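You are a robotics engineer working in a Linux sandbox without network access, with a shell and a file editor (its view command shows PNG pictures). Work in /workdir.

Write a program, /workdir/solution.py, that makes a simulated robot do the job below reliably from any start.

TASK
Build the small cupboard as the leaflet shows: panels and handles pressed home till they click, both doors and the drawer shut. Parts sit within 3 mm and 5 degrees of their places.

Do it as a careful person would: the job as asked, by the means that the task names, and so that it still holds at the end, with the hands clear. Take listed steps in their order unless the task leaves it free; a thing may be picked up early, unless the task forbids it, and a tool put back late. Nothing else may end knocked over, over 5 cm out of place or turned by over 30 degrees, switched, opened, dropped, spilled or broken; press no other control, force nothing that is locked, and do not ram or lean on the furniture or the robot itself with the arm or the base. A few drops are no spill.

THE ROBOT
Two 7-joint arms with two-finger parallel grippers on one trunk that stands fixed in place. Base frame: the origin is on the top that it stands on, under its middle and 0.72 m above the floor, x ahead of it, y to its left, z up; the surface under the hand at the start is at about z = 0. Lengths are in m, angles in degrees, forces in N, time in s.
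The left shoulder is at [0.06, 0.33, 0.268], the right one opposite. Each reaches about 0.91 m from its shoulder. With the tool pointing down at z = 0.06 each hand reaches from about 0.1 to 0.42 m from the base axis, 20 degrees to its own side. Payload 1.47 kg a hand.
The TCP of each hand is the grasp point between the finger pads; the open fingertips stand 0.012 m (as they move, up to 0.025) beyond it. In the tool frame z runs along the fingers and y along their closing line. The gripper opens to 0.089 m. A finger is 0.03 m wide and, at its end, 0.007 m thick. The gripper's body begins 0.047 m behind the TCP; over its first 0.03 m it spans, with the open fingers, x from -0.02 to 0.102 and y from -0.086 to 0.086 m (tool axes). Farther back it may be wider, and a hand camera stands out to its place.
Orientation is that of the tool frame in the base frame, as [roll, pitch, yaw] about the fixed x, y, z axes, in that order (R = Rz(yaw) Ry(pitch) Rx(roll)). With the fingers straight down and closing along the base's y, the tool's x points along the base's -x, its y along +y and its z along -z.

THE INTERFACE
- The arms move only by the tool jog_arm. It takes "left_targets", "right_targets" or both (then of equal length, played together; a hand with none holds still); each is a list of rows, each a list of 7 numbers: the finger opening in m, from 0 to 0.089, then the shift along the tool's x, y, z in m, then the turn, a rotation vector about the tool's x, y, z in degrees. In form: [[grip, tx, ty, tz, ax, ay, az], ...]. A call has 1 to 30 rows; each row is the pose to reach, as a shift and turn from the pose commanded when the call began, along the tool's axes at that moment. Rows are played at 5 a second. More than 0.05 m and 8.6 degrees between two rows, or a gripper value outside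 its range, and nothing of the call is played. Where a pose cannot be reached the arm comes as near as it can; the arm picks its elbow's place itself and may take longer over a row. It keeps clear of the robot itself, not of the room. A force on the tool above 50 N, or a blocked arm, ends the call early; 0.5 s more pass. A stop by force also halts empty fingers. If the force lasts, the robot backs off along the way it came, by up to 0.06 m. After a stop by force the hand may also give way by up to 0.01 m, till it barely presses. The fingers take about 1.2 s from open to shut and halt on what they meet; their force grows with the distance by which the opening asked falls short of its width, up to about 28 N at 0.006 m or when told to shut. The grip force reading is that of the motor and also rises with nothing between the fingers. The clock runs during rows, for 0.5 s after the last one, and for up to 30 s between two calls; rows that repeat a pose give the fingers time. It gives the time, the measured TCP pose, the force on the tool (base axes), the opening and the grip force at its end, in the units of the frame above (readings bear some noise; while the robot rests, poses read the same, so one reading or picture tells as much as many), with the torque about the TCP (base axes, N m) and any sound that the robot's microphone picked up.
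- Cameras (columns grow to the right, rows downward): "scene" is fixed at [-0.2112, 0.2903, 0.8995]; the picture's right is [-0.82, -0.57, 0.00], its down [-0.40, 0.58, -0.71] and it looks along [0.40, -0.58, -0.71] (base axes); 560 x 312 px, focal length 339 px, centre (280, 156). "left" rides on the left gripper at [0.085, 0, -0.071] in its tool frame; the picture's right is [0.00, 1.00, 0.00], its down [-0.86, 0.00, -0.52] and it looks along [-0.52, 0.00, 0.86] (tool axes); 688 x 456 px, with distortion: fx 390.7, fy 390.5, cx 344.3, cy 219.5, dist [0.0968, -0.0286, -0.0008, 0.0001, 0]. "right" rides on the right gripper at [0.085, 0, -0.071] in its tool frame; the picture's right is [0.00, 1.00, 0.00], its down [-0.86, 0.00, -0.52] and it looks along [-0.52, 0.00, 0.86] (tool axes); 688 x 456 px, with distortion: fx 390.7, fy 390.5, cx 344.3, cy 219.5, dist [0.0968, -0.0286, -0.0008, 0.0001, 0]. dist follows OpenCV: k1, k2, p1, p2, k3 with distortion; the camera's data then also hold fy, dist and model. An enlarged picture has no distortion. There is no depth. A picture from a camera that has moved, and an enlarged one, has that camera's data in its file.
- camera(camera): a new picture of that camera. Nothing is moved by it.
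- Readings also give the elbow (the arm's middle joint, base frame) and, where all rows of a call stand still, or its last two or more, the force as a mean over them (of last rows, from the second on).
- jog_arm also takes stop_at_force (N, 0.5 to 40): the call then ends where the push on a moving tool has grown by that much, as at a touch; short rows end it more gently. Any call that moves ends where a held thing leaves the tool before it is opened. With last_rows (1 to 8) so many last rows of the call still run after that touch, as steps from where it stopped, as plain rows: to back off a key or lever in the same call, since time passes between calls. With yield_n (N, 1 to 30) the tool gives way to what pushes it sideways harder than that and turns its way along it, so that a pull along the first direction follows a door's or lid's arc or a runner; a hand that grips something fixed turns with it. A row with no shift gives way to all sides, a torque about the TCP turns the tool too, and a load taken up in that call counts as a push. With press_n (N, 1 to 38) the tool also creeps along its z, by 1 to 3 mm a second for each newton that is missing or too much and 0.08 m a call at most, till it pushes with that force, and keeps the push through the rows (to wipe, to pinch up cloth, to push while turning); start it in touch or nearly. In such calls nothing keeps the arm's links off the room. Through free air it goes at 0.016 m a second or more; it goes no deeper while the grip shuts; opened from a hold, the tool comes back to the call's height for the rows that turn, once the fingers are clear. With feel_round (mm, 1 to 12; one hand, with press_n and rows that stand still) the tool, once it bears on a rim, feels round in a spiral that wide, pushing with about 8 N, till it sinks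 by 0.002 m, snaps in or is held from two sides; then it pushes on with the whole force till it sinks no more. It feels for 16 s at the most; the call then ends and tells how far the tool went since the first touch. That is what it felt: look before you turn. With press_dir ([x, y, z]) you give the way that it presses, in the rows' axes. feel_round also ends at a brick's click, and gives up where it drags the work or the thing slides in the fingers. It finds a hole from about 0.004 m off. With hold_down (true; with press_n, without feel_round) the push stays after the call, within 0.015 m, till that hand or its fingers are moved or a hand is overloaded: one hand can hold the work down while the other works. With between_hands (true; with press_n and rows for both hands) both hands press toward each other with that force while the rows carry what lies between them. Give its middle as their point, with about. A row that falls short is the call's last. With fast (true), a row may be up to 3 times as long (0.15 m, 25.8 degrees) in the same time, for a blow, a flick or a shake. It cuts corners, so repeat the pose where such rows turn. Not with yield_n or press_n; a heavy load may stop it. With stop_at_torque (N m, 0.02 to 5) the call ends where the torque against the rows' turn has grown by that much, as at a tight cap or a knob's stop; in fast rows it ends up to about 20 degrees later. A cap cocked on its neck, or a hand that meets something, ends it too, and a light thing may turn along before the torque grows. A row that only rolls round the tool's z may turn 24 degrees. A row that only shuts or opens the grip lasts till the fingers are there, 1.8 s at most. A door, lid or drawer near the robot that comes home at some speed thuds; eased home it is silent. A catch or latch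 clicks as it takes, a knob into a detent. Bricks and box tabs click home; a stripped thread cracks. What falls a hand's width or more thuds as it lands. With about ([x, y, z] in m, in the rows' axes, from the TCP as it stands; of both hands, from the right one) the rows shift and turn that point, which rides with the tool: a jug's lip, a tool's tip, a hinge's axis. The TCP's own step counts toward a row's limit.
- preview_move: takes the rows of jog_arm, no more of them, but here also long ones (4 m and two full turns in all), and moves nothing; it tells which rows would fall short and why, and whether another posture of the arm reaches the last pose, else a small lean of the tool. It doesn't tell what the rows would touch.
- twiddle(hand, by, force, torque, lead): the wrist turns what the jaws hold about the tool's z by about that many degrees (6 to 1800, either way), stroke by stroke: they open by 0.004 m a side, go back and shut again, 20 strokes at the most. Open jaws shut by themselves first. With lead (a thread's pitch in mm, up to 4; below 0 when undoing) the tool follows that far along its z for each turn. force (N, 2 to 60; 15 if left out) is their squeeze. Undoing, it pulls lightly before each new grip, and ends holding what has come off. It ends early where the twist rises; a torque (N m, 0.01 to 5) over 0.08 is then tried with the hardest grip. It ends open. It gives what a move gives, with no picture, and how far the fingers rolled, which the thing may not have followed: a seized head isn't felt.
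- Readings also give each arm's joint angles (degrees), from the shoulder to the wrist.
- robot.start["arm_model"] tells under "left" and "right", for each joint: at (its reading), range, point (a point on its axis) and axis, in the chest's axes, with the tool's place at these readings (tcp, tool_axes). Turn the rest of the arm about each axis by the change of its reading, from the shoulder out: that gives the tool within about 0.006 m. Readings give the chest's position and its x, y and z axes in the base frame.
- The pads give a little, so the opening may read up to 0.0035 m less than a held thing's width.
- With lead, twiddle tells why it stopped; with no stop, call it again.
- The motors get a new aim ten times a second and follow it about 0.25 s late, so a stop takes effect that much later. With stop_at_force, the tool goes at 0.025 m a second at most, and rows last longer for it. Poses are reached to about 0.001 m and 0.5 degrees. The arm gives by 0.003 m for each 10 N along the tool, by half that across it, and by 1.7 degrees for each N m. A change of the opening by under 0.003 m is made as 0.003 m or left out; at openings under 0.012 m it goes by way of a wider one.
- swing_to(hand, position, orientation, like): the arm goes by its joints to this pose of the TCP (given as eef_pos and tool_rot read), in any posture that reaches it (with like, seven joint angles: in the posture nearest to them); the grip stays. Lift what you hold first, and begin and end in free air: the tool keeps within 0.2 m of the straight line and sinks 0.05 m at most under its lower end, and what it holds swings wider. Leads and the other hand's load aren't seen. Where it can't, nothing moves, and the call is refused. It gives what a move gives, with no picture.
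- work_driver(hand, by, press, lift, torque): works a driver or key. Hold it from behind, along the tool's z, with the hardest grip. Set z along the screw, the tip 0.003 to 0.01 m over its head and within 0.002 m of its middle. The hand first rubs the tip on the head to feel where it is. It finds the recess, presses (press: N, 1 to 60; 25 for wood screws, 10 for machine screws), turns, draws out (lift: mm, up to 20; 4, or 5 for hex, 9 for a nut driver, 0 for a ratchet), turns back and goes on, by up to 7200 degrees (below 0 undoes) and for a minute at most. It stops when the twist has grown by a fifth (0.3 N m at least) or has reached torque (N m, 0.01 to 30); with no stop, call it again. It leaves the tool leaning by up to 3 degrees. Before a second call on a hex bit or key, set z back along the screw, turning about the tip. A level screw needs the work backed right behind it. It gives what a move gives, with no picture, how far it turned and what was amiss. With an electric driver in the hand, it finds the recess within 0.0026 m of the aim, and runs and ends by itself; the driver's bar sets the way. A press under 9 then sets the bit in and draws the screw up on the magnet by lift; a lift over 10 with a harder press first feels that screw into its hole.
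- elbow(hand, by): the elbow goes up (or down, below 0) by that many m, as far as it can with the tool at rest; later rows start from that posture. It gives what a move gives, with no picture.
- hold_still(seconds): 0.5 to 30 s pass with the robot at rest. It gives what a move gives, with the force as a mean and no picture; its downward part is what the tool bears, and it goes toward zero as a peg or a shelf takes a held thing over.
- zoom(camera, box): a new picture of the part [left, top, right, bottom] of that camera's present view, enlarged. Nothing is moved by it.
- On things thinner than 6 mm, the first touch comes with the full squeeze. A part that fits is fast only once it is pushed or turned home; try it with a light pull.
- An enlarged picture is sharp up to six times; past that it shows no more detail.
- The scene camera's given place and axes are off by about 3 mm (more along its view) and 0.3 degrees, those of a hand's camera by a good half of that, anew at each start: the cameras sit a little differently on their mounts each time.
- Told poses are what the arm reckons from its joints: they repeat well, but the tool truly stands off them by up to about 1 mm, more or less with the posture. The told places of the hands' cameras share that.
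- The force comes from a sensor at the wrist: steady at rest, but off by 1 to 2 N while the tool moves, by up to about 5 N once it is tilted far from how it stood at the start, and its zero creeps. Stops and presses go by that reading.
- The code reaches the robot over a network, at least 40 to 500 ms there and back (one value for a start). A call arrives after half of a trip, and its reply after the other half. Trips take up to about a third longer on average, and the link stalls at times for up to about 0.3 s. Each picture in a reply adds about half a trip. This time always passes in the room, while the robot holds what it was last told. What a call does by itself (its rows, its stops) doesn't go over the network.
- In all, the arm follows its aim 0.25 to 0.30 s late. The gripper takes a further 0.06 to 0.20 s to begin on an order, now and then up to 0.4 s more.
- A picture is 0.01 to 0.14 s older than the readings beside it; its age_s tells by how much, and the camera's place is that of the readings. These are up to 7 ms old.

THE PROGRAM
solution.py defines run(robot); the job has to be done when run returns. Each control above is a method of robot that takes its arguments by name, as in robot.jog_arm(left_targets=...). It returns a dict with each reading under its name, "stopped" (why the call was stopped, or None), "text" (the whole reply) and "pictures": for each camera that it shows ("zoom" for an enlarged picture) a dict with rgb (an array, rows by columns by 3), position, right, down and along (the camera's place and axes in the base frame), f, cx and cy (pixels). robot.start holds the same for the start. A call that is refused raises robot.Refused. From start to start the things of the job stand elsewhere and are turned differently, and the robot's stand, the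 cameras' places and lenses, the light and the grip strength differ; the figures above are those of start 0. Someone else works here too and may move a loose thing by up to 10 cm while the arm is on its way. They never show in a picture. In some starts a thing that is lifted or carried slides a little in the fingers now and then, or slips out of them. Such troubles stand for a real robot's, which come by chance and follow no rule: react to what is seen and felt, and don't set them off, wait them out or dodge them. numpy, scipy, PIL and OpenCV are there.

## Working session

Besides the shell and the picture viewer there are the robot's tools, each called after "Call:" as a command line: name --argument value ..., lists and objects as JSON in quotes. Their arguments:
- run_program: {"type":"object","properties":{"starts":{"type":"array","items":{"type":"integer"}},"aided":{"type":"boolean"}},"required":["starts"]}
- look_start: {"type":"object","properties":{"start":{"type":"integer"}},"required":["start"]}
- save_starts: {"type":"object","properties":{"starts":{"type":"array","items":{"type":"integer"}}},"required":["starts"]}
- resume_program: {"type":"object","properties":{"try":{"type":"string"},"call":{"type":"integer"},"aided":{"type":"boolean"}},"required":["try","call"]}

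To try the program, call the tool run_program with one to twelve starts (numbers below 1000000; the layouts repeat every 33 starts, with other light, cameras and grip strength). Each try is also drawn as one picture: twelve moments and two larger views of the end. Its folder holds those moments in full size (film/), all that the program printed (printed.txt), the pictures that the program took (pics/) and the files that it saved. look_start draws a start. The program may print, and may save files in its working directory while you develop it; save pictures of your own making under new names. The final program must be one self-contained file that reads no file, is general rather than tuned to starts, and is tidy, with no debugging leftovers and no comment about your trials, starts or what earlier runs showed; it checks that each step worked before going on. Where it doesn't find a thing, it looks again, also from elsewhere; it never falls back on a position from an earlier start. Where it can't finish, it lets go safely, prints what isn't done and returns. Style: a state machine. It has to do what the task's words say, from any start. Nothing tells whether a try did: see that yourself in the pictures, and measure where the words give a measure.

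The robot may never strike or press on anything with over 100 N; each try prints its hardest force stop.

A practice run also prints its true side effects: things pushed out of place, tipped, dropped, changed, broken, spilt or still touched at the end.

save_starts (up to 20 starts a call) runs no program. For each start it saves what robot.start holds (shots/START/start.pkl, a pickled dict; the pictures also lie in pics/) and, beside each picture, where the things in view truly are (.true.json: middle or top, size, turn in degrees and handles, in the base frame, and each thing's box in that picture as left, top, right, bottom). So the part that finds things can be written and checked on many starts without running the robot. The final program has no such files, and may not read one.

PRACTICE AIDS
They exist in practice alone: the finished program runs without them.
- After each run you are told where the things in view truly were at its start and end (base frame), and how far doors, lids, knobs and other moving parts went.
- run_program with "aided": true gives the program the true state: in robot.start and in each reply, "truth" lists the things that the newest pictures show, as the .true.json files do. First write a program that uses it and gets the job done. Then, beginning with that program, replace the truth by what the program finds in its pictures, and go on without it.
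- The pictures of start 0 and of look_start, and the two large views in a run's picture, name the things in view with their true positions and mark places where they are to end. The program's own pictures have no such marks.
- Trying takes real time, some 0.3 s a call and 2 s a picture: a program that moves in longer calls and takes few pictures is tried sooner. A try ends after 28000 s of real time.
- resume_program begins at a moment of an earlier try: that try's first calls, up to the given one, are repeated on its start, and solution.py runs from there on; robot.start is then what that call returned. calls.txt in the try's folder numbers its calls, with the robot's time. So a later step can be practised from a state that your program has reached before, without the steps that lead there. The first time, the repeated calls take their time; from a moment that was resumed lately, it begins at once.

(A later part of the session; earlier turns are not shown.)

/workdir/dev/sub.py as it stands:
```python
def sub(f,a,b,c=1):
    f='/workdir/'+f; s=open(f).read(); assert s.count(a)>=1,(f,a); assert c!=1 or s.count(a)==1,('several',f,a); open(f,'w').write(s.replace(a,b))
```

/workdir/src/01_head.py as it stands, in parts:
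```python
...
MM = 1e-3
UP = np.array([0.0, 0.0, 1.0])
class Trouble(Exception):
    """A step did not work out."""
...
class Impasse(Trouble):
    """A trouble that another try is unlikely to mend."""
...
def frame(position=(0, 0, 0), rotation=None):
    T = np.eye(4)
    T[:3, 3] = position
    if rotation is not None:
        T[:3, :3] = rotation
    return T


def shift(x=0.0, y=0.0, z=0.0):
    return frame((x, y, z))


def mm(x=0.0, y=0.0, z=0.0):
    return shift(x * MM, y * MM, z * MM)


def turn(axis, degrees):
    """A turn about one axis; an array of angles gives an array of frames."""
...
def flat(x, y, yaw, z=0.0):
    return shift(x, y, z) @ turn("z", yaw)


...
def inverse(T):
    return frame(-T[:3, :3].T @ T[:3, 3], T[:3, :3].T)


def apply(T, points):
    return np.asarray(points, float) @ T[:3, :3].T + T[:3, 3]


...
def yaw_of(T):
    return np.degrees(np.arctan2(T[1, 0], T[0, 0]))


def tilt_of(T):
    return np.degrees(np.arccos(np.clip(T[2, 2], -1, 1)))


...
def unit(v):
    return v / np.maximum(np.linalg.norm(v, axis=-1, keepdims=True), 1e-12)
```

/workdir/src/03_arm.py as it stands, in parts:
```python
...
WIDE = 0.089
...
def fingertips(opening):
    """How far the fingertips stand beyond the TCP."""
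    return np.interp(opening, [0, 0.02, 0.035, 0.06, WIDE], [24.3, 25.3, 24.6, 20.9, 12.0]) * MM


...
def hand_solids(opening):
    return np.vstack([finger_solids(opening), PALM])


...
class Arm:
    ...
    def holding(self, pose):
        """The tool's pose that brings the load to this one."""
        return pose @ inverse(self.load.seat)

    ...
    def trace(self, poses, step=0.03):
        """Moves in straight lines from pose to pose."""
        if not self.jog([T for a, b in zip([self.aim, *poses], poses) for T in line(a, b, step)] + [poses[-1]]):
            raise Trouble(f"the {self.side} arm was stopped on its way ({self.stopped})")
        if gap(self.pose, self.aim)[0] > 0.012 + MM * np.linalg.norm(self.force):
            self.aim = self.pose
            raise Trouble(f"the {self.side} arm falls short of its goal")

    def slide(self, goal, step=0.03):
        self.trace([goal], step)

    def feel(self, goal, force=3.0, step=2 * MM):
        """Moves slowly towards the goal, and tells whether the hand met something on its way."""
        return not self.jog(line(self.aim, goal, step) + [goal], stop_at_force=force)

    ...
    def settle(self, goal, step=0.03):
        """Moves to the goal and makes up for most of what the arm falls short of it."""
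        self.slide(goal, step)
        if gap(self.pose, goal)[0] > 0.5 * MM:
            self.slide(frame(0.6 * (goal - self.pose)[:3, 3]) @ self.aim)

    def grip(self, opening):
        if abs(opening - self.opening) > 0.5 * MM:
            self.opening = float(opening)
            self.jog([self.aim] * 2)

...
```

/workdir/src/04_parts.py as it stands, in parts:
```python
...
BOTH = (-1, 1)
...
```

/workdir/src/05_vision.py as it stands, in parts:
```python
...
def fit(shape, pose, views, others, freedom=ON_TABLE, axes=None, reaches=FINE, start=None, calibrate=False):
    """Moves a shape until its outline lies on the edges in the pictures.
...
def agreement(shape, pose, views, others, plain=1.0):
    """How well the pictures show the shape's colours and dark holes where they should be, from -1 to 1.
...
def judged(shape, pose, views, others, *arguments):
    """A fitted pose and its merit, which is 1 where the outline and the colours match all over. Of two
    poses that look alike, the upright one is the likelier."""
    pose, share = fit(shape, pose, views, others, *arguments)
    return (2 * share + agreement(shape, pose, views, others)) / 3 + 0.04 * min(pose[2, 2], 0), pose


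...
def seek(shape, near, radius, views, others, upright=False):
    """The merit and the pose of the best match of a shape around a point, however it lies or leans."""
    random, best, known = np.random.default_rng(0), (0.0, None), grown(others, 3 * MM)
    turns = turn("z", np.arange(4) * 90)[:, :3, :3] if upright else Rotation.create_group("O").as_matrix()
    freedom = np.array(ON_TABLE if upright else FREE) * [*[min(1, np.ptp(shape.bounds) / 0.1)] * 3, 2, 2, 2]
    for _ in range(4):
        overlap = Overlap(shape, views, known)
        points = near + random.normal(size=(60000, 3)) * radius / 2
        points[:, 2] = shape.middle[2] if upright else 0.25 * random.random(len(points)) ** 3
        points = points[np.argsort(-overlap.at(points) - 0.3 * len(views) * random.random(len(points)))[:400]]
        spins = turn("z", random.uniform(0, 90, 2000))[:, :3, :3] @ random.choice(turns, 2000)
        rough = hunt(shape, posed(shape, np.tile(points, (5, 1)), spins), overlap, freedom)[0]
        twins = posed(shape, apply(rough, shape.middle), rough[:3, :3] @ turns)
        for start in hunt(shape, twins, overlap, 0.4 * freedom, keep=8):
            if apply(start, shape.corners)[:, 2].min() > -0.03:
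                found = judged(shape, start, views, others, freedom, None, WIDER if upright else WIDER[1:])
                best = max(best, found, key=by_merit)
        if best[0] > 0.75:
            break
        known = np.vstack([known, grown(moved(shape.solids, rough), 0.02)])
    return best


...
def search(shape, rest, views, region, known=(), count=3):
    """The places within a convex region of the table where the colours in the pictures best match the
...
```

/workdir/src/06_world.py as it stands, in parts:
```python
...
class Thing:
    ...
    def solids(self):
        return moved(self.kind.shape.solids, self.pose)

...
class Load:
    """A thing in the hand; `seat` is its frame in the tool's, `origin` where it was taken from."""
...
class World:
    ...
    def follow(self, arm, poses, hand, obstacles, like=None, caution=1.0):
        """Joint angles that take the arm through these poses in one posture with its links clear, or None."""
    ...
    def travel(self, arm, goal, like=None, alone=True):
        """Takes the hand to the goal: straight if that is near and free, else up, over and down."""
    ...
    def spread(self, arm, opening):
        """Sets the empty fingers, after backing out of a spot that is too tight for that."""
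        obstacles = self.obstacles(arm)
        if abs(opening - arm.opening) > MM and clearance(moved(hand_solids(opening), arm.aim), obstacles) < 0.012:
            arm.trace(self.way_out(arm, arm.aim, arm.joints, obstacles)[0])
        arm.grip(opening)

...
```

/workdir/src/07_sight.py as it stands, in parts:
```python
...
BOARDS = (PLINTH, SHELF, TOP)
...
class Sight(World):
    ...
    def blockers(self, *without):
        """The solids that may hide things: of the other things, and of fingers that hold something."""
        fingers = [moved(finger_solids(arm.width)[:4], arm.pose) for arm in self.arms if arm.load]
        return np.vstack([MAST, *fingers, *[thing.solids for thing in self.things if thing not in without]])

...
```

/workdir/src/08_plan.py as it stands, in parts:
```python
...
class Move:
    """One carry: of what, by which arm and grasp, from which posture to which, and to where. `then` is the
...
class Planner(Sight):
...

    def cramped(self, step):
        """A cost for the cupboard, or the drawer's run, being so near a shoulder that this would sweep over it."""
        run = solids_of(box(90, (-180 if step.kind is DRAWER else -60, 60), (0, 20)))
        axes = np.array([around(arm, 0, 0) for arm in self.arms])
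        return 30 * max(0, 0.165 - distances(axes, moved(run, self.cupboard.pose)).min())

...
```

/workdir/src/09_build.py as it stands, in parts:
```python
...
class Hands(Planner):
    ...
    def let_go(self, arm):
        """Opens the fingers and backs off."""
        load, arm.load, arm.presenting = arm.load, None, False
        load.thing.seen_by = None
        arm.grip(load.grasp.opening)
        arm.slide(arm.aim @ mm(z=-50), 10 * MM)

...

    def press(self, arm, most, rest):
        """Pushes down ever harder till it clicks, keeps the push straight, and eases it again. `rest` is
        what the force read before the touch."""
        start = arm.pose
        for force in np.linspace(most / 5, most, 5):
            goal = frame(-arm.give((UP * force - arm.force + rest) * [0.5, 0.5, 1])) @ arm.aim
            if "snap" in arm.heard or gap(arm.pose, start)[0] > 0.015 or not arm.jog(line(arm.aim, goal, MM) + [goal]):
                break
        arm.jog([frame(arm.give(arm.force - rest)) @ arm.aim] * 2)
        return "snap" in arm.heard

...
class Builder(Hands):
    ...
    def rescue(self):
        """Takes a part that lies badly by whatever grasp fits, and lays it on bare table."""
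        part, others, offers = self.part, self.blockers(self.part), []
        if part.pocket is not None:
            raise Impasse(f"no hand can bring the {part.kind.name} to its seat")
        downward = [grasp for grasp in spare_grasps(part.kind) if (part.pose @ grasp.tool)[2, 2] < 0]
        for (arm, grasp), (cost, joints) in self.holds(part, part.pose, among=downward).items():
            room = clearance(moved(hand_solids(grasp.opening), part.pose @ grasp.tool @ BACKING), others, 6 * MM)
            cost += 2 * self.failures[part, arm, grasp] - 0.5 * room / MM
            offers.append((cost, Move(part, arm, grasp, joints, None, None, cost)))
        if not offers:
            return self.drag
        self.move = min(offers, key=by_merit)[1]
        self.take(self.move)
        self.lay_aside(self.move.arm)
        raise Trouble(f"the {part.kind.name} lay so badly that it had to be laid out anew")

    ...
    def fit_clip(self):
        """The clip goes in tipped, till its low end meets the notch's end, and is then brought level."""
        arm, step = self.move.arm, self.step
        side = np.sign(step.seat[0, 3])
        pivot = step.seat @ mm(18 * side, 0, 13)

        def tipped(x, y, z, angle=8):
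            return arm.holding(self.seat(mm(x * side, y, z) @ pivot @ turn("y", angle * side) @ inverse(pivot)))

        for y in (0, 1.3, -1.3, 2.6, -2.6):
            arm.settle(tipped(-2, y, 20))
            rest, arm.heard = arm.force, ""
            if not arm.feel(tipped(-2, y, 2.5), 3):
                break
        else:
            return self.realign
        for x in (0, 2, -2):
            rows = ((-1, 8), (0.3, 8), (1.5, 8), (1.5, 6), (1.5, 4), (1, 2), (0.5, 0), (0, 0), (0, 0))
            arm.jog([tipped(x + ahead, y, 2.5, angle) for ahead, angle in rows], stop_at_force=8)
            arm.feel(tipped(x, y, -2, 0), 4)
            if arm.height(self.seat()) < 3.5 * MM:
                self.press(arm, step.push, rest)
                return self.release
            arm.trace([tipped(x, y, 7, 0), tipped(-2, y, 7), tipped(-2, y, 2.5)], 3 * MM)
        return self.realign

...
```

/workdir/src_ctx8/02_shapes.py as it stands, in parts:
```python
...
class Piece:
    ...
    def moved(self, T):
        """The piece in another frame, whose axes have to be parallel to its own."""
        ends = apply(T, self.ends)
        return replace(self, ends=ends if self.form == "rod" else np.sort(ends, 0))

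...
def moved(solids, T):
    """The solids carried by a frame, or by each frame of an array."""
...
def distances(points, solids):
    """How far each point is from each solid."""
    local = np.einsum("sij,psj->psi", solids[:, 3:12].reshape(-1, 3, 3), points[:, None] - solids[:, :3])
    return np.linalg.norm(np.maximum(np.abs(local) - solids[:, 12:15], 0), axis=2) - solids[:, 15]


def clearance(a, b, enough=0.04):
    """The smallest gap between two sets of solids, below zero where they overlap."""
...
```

View /workdir/runs/034_start253/film.png

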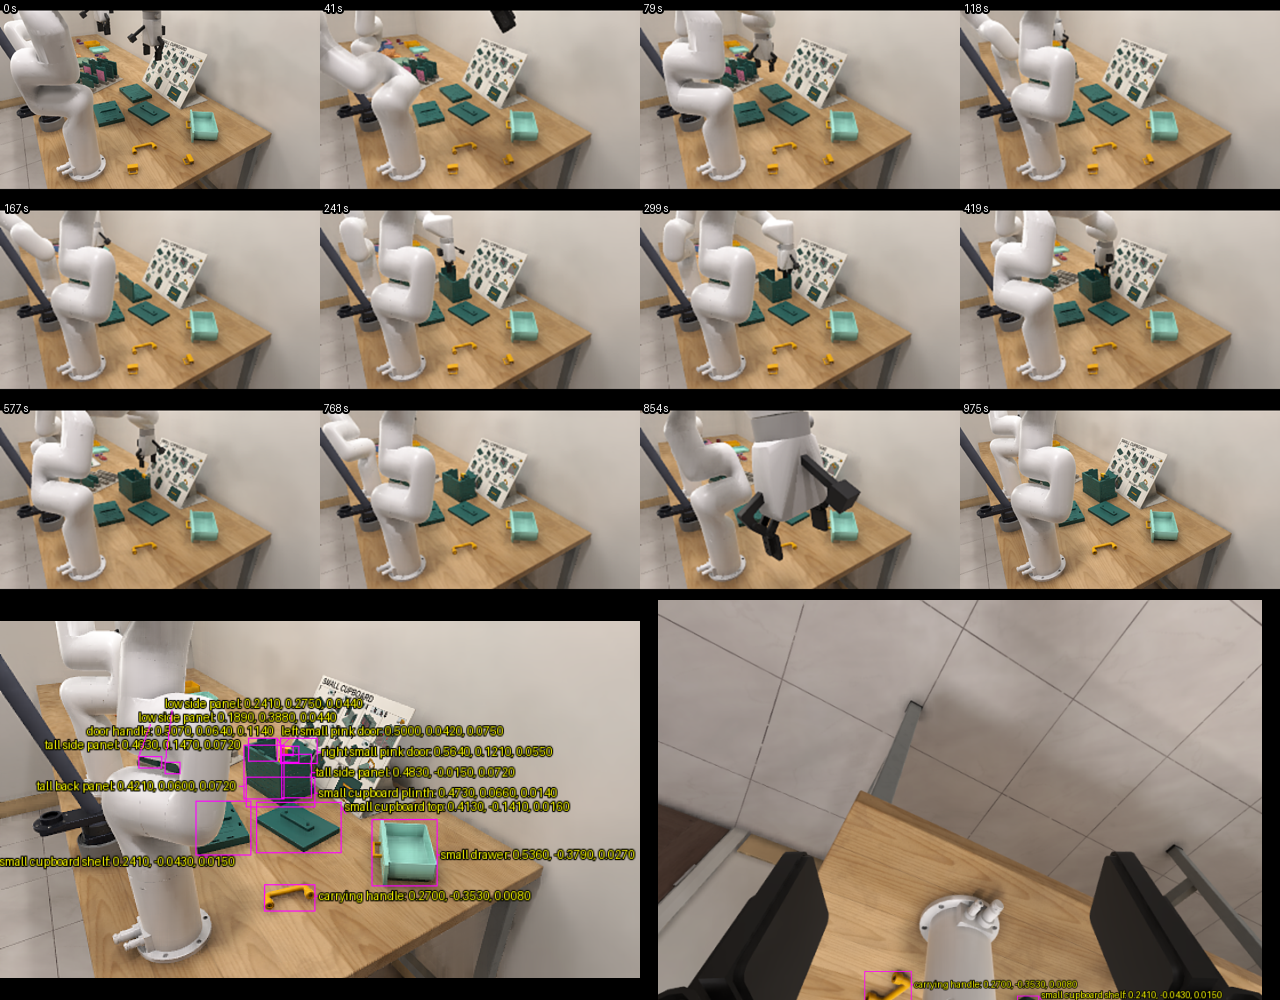

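```bash
cd /workdir && for d in runs/02[6-9]* runs/03[034]*; do grep -B1 -A12 'slipped out' $d/out.txt 2>/dev/null | grep -E 'left the tool|slipped|  confirm' | sed -E 's/stopped: the held thing left the tool.*now the m//; s/F\[.*\] w[0-9.]+//; s/Trouble: the//; s/slipped out of the fingers.//; s/ err.*//' | tr -s ' ' | tr '\n' ' ' | sed "s|^|$(basename $d) |;s/$/\n/"; done | cut -c1-330
```

```text
026_start101  #262 l bring z265.1   right door  
028_start115  #366 r travel z161.1 row 4: the held thing left the tool; the commanded pose is now the mea   door handle   confirm door handle True 363.9 -790.8 0.0 y-88.4 t0.0 False 
028_start118  #307 l put_down z237.6 row 6: the held thing left the tool; the commanded pose is now the mea   left door   confirm left door False 212.0 -264.7 37.1 y125.3 t82.9 False  confirm left door True 23.0 -141.7 1.0 y-19.6 t90.7 False 
028_start137  #408 l put_down z196.5 thud  door handle   confirm door handle True 443.6 409.4 8.0 y145.4 t83.6 False 
029_start165  #458 r bring z223.4 thud  shelf   confirm shelf True 257.7 -511.4 0.0 y92.0 t0.0 False  #486 r bring z240.9   shelf   confirm shelf True 314.3 -319.4 151.2 y-42.6 t179.8 False 
029_start169  #292 r bring z244.5   shelf   confirm shelf True 263.3 -47.4 9.9 y-90.6 t7.2 False  #729 r put_down z217.6 thud  drawer   confirm drawer True 469.6 -366.1 0.0 y27.4 t0.0 False 
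029_start174  #423 r bring z320.2 thud  low side   confirm low side True 246.3 -58.2 11.3 y-71.8 t46.8 False 
029_start176  #229 r bring z196.6 thud  door handle   confirm door handle True 74.7 -535.0 0.0 y-11.4 t0.0 False 
033_start201  #481 l travel z196.0 row 5: the held thing left the tool; the commanded pose is now the mea   low side   confirm low side True 115.7 -147.5 31.8 y89.9 t31.5 False 
034_start253  #277 r travel z275.0 thud  door handle   confirm door handle True 500.2 53.0 102.3 y91.0 t0.4 False 
034_start255  #284 l travel z258.0   shelf   confirm shelf True 189.9 -191.4 30.0 y27.0 t180.0 False 
034_start259  #281 l travel z215.8 row 2: the held thing left the tool; the commanded pose is now the mea   shelf   confirm shelf True 375.7 -36.6 128.8 y15.8 t0.2 False 
034_start262  #537 l travel z217.7 row 6: the held thing left the tool; the commanded pose is now the mea thud  drawer   confirm drawer True 441.9 -239.4 0.0 y-157.8 t0.0 False  #576 l travel z278.1 thud  drawer   confirm drawer True 414.7 -184.5 0.0 y130.1 t0.0 False 
```

View /workdir/runs/034_start255/film.png

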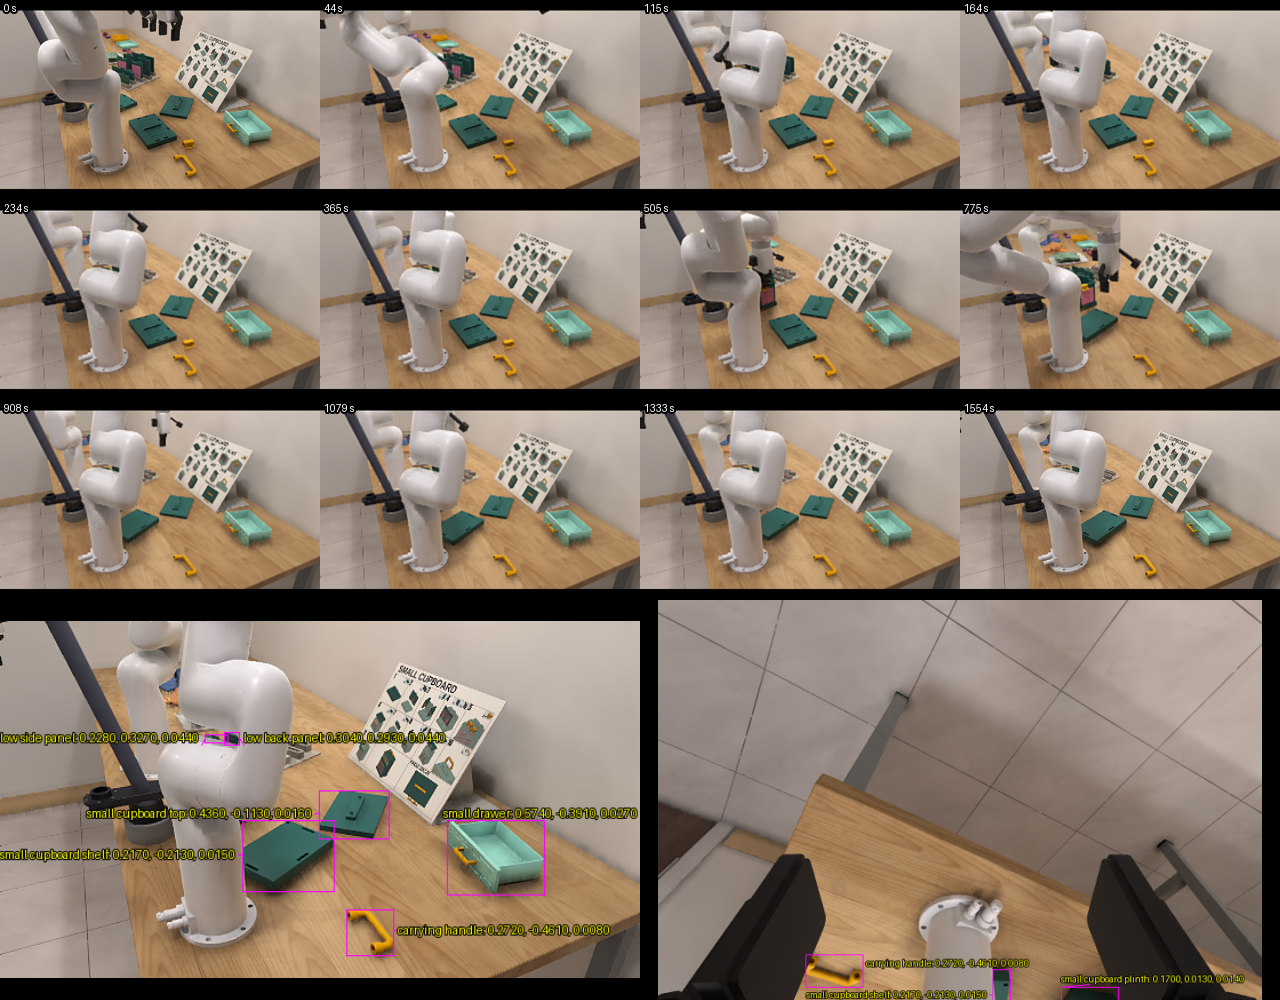

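```bash
cd /workdir && cat > dev/t41.py <<'E'
import glob,re,collections
ev=collections.defaultdict(list); n=collections.Counter(); runs=0; slip=0
for f in sorted(glob.glob('runs/02[7-9]*/out.txt')+glob.glob('runs/03[34]*/out.txt')):
    part=None; e=[]; c=collections.Counter()
    for l in open(f):
        if 'FAULT' in l: e=None; break
        if m:=re.search(r'PLAN (.*) (left|right) g',l): part=m[1]
        if 'sounded' in l: c[part]+=1
        if (m:=re.search(r'applied ([0-9.]+)',l)) and float(m[1])>1.5: e.append((part,m[1]))
        if 'slipped out' in l: e.append((part,'DROP'))
    if e is None: continue
    runs+=1; slip+=bool(e)
    if e:
        n+=c
        for p,x in e: ev[p].append(x)
print(runs,slip)
for p in n: print(p,n[p],ev[p])
print(ev['drawer'])
E
python dev/t41.py; cat dev/drops.py | head -40
```

```text
44 18
tall back 15 ['4.8', '5.4', '6.2']
tall side 30 ['2.1', '4.5', '9.7', '16.1', '5.8', '5.9', '4.0']
left door 18 ['DROP', '6.1', '2.8', '4.0', '3.7', '6.4']
right door 15 ['4.2', '3.2', '22.9']
door handle 32 ['DROP', 'DROP', '3.0', 'DROP', '2.7', '1.8', 'DROP', '2.4']
shelf 15 ['DROP', 'DROP', 'DROP', '3.2', '26.0', '8.5', 'DROP', 'DROP']
low back 12 ['2.0', '3.8', '2.7']
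low side 24 ['3.4', '3.8', 'DROP', '1.9', 'DROP', '3.1', '4.3', '5.1']
top 11 []
carrying handle 11 ['9.1']
['DROP', 'DROP', 'DROP']
# drops.py seed n step.. : can the planner recover a part dropped on the table?
exec(open('/workdir/dev/t13.py').read().split("if __name__")[0])
def scene(s,k):
    W=world_of(s); steps=steps_of_leaflet()
    for st in steps[:k]:
        th=next((t for t in W.things if t.kind is st.kind),None)
        if th: W.things.remove(th)
    if k: W.cupboard.kind=assembly(steps[:k])
    W.cupboard.seen_by=W.left
    return W,steps[k],next((t for t in W.things if t.kind is steps[k].kind),None)
def dropped(seed,k,r=None):
    rng=np.random.default_rng([seed,k])
    while True:
        s=int(rng.integers(33)); W,st,th=scene(s,k)
        if th is None or W.cramped()>0 or least(W.seats(th,st))==np.inf: continue
        a,b=th.middle,W.cupboard.middle; th.pocket=None; R=th.kind.rests(.05); j=rng.integers(len(R)) if r is None else r%len(R)
        for _ in range(20):
            p=a+rng.uniform()*(b-a)+rng.normal(size=3)*.05; th.pose=th.kind.laid(R[j],p,rng.uniform(0,360))
            if p[0]>.02 and clearance(th.solids,np.vstack([W.blockers(th),*[x.links(W.parked[x])[:1] for x in W.arms]]))>.003: return s,W,st,th,j
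def updesc(T):
    u=T[2,:3]; i=np.argmax(np.abs(u)); return '+-'[int(u[i]<0)]+'xyz'[i]
if __name__=='__main__':
  seed,n=int(sys.argv[1]),int(sys.argv[2])
  for k in map(int,sys.argv[3:]):
    for i in range(n):
        s,W,st,th,j=dropped(seed+i,k,i); t0=time.time(); out='%d/%d L%d %s up%s at %.2f,%.2f gap%.0f: '%(k,seed+i,s,th.kind.name,updesc(th.pose),*th.middle[:2],1000*clearance(th.solids,W.blockers(th))); W.make_way=lambda *a:None
        try:
            for hop in range(5):
                m=W.plan(th,st)
                if m is None: raise Trouble()
                out+='%s%d(%.1f)'%(m.arm.side[0].upper(),th.kind.grasps.index(m.grasp),m.grasp.cost)
                if m.then: m=m.then; out+='=%s%d'%(m.arm.side[0].upper(),th.kind.grasps.index(m.grasp))
                if m.final: break
                th.pose,th.pocket=m.goal,W.pocket_at(th.kind,m.goal); out+='>%s>'%('pocket' if th.pocket is not None else updesc(th.pose))
        except Trouble as e: out+='FAIL here=%d'%len(W.holds(th,th.pose))
        print(out,'%.0fs'%(time.time()-t0),flush=True)
```

```bash
cd /workdir && sed -i 's/W.cramped()>0/W.cramped(st)>0/' dev/drops.py && export OMP_NUM_THREADS=1 OPENBLAS_NUM_THREADS=1 && (timeout 500 python -W ignore dev/drops.py 0 18 7 > /tmp/a.txt 2>&1 & timeout 500 python -W ignore dev/drops.py 0 18 11 > /tmp/b.txt 2>&1; wait); cat /tmp/a.txt /tmp/b.txt
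```

```text
7/0 L26 shelf up+z at 0.26,-0.15 gap4: L0(0.0) 0s
7/1 L25 shelf up+y at 0.29,-0.06 gap15: R30(3.0)=L0 8s
7/2 L21 shelf up-x at 0.34,-0.22 gap10: L4(1.0) 0s
7/3 L17 shelf up-y at 0.23,-0.26 gap40: R21(3.0)=L0 11s
7/4 L28 shelf up+x at 0.29,-0.13 gap13: R27(3.0)=L3 9s
7/5 L27 shelf up-z at 0.22,-0.50 gap14: FAIL here=0 0s
7/6 L26 shelf up+z at 0.26,-0.28 gap40: L0(0.0) 0s
7/7 L2 shelf up+y at 0.21,-0.19 gap40: R39(3.0)=L0 8s
7/8 L24 shelf up-x at 0.25,-0.20 gap40: R4(1.0) 0s
7/9 L21 shelf up-y at 0.36,-0.25 gap16: R21(3.0)=L3 6s
7/10 L15 shelf up+x at 0.30,-0.46 gap40: R24(3.0)=L5 6s
7/11 L23 shelf up-z at 0.16,-0.46 gap40: FAIL here=0 0s
7/12 L2 shelf up+z at 0.21,-0.14 gap40: L0(0.0) 0s
7/13 L21 shelf up+y at 0.33,-0.23 gap40: R1(1.0) 0s
7/14 L2 shelf up-x at 0.29,-0.18 gap40: R1(1.0) 0s
7/15 L20 shelf up-y at 0.23,-0.44 gap40: R21(3.0)=L3 8s
7/16 L27 shelf up+x at 0.25,-0.58 gap40: R3(0.0) 0s
7/17 L6 shelf up-z at 0.19,-0.46 gap40: FAIL here=0 0s
11/0 L4 top up+z at 0.38,-0.10 gap40: L3(0.0) 0s
11/1 L1 top up+x at 0.37,-0.47 gap40: R27(3.0)=L0 3s
11/2 L17 top up-y at 0.38,-0.40 gap11: R21(3.0)=L3 3s
11/3 L15 top up-z at 0.43,-0.46 gap8: FAIL here=0 0s
11/4 L27 top up-x at 0.41,-0.38 gap36: L15(3.0)=R3 4s
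11/5 L11 top up-z at 0.39,-0.56 gap26: FAIL here=0 0s
11/6 L32 top up-z at 0.37,-0.03 gap40: FAIL here=0 0s
11/7 L31 top up+z at 0.45,-0.01 gap4: L3(0.0) 0s
11/8 L11 top up+x at 0.43,-0.55 gap40: R3(0.0) 0s
11/9 L30 top up-y at 0.37,0.13 gap19: R21(3.0)=L3 7s
11/10 L12 top up-z at 0.35,-0.31 gap40: FAIL here=0 0s
11/11 L17 top up-x at 0.48,-0.32 gap35: R6(3.0)=L3 3s
11/12 L24 top up-z at 0.42,-0.03 gap40: FAIL here=0 0s
11/13 L23 top up-z at 0.37,-0.54 gap40: FAIL here=0 0s
11/14 L5 top up+z at 0.44,-0.29 gap40: R0(0.0) 0s
11/15 L5 top up+x at 0.49,-0.32 gap40: L4(1.0) 0s
11/16 L7 top up-y at 0.39,-0.04 gap40: R12(3.0)=L0 5s
11/17 L11 top up-z at 0.27,-0.41 gap13: FAIL here=0 0s
```

```bash
cd /workdir && cat dev/f.py dev/lg.py dev/state.py dev/sub.py; python dev/f.py 034_start253 3 0.6 -33 -34 -35 -36 -37 -38
```

```text
# f.py RUN cols scale idx.. : pictures with the best recorded fit drawn
exec(open('/workdir/dev/lg.py').read().split("if __name__")[0])
L=load(sys.argv[1]); ims=[]; idx=[int(a) for a in sys.argv[4:]]
for i in idx:
    e=L[abs(i)]; v=V(e); im=v.rgb[:,:,::-1].copy()
    if e['fits'] and i>0:
        for name in {f[3] for f in e['fits']}:
            T,q,P,_=max([f for f in e['fits'] if f[3]==name],key=lambda f:f[1])
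            draw(v,joined(cup(e)[1]) if name=='cupboard' else KINDS[name].shape,T,im=im,colour=(0,0,255) if name!='cupboard' else (255,128,0))
    ims.append(im)
sheet(ims,int(sys.argv[2]),float(sys.argv[3]),labels=['%d %s'%(i,L[abs(i)]['who'][-1]) for i in idx])
exec(open('/workdir/dev/dv.py').read())
KINDS={k.name:k for k in list(globals().values()) if isinstance(k,Kind)}
def d6(T): return '%s %s'%(T[:3,3]*1000,np.degrees(rotation_vector(T)))
def load(run):
    d=sorted(glob.glob(f'/workdir/runs/{run}*'))[0]; L=pickle.load(open(d+'/log.pkl','rb'))
    return L
def V(e):
    P=e['told']; p=dict(rgb=cv2.imdecode(e['png'],1),position=P[:3,3],right=P[:3,0],down=P[:3,1],along=P[:3,2],f=e['f'],cx=e['centre'][0]+.5,cy=e['centre'][1]+.5)
    v=View(p,Lens(e['lens'][0].copy(),e['lens'][1]),moved(finger_solids(e['width']),e['pose']),NONE); v.blind|=cv2.imdecode(e['blind'],0)>0
    return v
def cup(e):
    return next(T for n,T in e['things'] if n in('cupboard','plinth')), [(KINDS[n],T) for n,T in e['members']]
def pic(e,over=True):
    v=V(e); im=v.rgb[:,:,::-1].copy()
    if over:
        for n,T in e['things']:
            sh=joined(cup(e)[1]) if n=='cupboard' else KINDS[n].shape
            if n not in('leaflet','insert'): draw(v,sh,T,im=im,colour=(255,128,0))
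        if e['load']: draw(v,joined([(KINDS[n],T) for n,T in e['members']]) if e['load'][0]=='cupboard' else KINDS[e['load'][0]].shape,e['pose']@e['load'][1],im=im)
    return im
if __name__=='__main__' and len(sys.argv)>2:
    L=load(sys.argv[1]); idx=[int(a) for a in sys.argv[4:]]
    sheet([pic(L[abs(i)],i>=0) for i in idx],int(sys.argv[2]),float(sys.argv[3]),labels=['%d %s'%(i,L[abs(i)]['who'][-1]) for i in idx])
exec(open('/workdir/dev/lg.py').read().split("if __name__")[0])
import io,os,traceback
H=open('/workdir/dev/hooks.py').read()
class Spy: pass
exec(H[H.index('def _ids'):H.index('_choose=')])
def state(run,call):
    r=FakeRobot(0); b=Builder(r); load_state(b,r,glob.glob(f'/workdir/runs/{run}*/state_{call}.pkl')[0]); return b
def sub(f,a,b,c=1):
    f='/workdir/'+f; s=open(f).read(); assert s.count(a)>=1,(f,a); assert c!=1 or s.count(a)==1,('several',f,a); open(f,'w').write(s.replace(a,b))
```

View /workdir/dev/m.png

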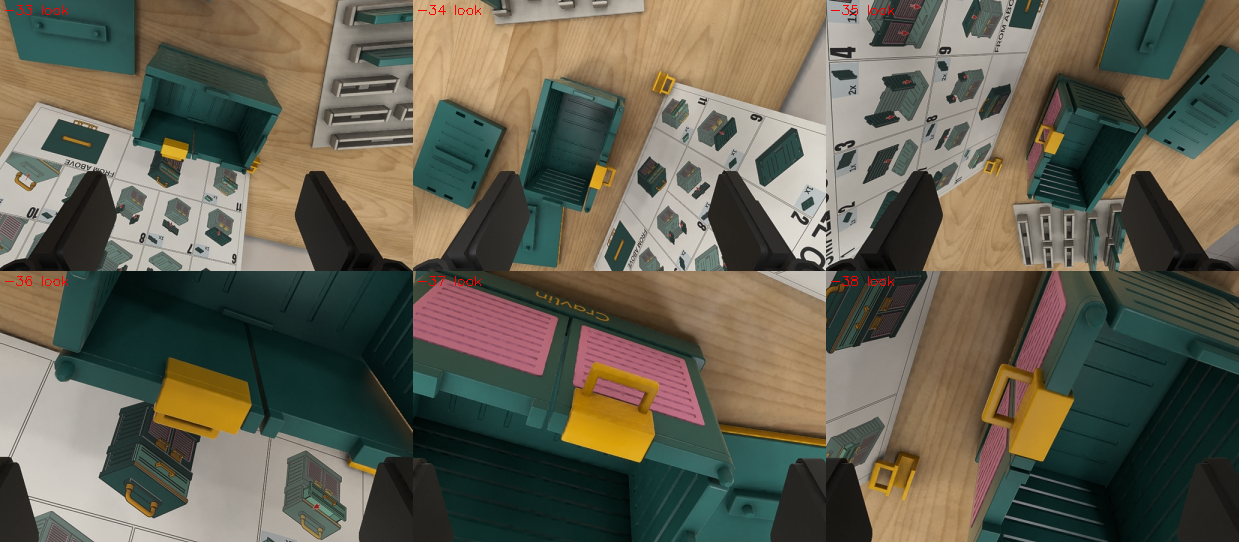

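```bash
cd /workdir && rm -rf src_ctx9 && cp -r src src_ctx9 && cat > /tmp/e4.py <<'E'
exec(open('/workdir/dev/sub.py').read())
sub('src/05_vision.py','''    """A fitted pose and its merit, which is 1 where the outline and the colours match all over. Of two
    poses that look alike, the upright one is the likelier."""
    pose, share = fit(shape, pose, views, others, *arguments)
    return (2 * share + agreement(shape, pose, views, others)) / 3 + 0.04 * min(pose[2, 2], 0), pose''',
'''    """A fitted pose and its merit, which is 1 where the outline and the colours match all over. Of two
    poses that look alike, the upright one is the likelier; none lies within another thing."""
    pose, share = fit(shape, pose, views, others, *arguments)
    taken = distances(apply(pose, shape.solids[:1, :3]), others).min() <= 0
    return (2 * share + agreement(shape, pose, views, others)) / 3 + 0.04 * min(pose[2, 2], 0) - taken, pose''')
sub('src/05_vision.py','np.random.default_rng(0), (0.0, None), grown','np.random.default_rng(0), (-np.inf, None), grown')
sub('src/09_build.py','''            arm.settle(tipped(-2, y, 20))
            rest, arm.heard = arm.force, ""
            if not arm.feel(tipped(-2, y, 2.5), 3):''','''            arm.settle(tipped(-4, y, 20))
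            rest, arm.heard = arm.force, ""
            if not arm.feel(tipped(-4, y, 2.5), 3):''')
sub('src/09_build.py','rows = ((-1, 8), (0.3, 8),','rows = ((-2.5, 8), (-1, 8), (0.3, 8),')
sub('src/09_build.py','tipped(-2, y, 7), tipped(-2, y, 2.5)], 3 * MM)','tipped(-4, y, 7), tipped(-4, y, 2.5)], 3 * MM)')
sub('src/09_build.py','''            raise Impasse(f"no hand can bring the {part.kind.name} to its seat")
        downward''','''            raise Impasse(f"no hand can bring the {part.kind.name} to its seat")
        if part.kind in BOARDS and tilt_of(part.pose) > 150 and (scoops := self.scoops(part)):
            self.upend(*min(scoops, key=by_merit)[1:])
            raise Trouble(f"the {part.kind.name} lay upside down")
        downward''')
sub('src/09_build.py','''    def press(self, arm, most, rest):''','''    def upend(self, move, scoop, way):
        """Stands a board that lies upside down on its edge: the lower finger goes under the opposite edge
        from the pose `scoop` and lifts it, till the hand can pinch it and turn it up along the way."""
        thing, arm, ahead = move.thing, move.arm, unit(scoop[:3, 2] * [1, 1, 0])
        self.spread(arm, WIDE)
        self.travel(arm, frame(0.02 * (UP - ahead)) @ scoop, move.taking)
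        self.failures[thing, arm, move.grasp] += 1
        thing.lost = True
        arm.feel(mm(z=-24) @ arm.aim, 2.5)
        arm.slide(frame(0.026 * ahead + 0.4 * MM * UP) @ arm.aim, 2 * MM)
        lifted = frame((arm.aim - scoop)[:3, 3])
        arm.slide(lifted @ way[0] @ move.grasp.tool, 4 * MM)
        arm.grip(0)
        if abs(arm.width - move.grasp.width) < 3 * MM:
            arm.load = Load(thing, move.grasp, inverse(move.grasp.tool), None)
            arm.trace([arm.holding(lifted @ pose) for pose in way[1:]], 6 * MM)
            arm.feel(mm(z=-15) @ arm.aim, 2.5)
            thing.lost = False
            self.let_go(arm)
        else:
            arm.slide(arm.aim @ mm(z=-30))

    def press(self, arm, most, rest):''')
sub('src/08_plan.py','''    def cramped(self, step):''','''    def scoops(self, thing):
        """The ways of standing an upside-down board on its edge. Each has a cost, a carry, the tool's pose
        with a fingertip under the near edge, and the board's poses from where it is pinched till it stands."""
        result, (*halves, thickness), others = [], thing.kind.shape.solids[0, 12:15] * [1, 1, 2], self.blockers(thing)
        free = min(clearance(thing.solids, others), 0) - 2 * MM
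        for yaw in (0, 90, 180, 270):
            edge, half = turn("z", yaw) @ shift(z=thickness), halves[yaw % 180 == 0]
            far, *near = apply(thing.pose @ edge, [(0, -half, 0), (-0.016, half, 0), (0.016, half, 0)])
            pivot = flat(*far[:2], yaw_of(thing.pose @ edge) + 180)
            bite = min((min(corner[2] for corner in near) - 5.5 * MM) / np.tan(np.radians(SCOOP)), 0.02)
            way = np.array([pivot @ turn("x", tilt) @ shift(0, half, max(tilt - 60, 0) * 1e-4) @ turn("y", 180) @ inverse(edge)
                            for tilt in np.linspace(SCOOP, 90, 6)])
            way[:, 2, 3] += np.linspace(0, 4 * MM, 6)
            for arm, grasp in product(self.arms, edge_grasps(half, thickness, yaw, bite) if bite > 2 * MM else ()):
                tool = way[0] @ grasp.tool
                tip = min(apply(tool, [(0, s * WIDE / 2, fingertips(WIDE)) for s in BOTH]), key=lambda point: point[2])
                under = (np.mean(near, 0) - bite * pivot[:3, 1]) * [1, 1, 0] + 6 * MM * UP
                scoop, normal = frame(under - tip) @ tool, -way[0][:3, 2]
                pushed = frame(under - tip + normal * (tip - under)[2] / normal[2]) @ way
                poses = [frame(0.02 * (UP + pivot[:3, 1])) @ scoop, mm(z=2) @ scoop, *(pushed @ grasp.tool)]
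                obstacles, hand = self.obstacles(arm, [thing], planning=True), hand_solids(WIDE)
                if (clearance(moved(hand, poses), obstacles) > 0 and clearance(moved(thing.kind.shape.solids, pushed), others) > free
                        and (chain := self.follow(arm, poses, hand, obstacles))):
                    cost = max(map(strain, chain)) + 20 * half - 100 * bite + self.failures[thing, arm, grasp]
                    result.append((cost, Move(thing, arm, grasp, chain[0], None, None, cost), scoop, pushed))
        return result

    def cramped(self, step):''')
E
python /tmp/e4.py; sed -n '/^def grasps/,/^    return result/p' src/04_parts.py | head -3
```

```text
def grasps(point, down, closing, width, bite, tilts=(0,), cost=0.0, room=24):
    """Grasps at a point of a part (mm). The fingers come along `down`, tilted about their closing
    line and `room` wider than the part, and their tips pass the point by `bite`."""
```

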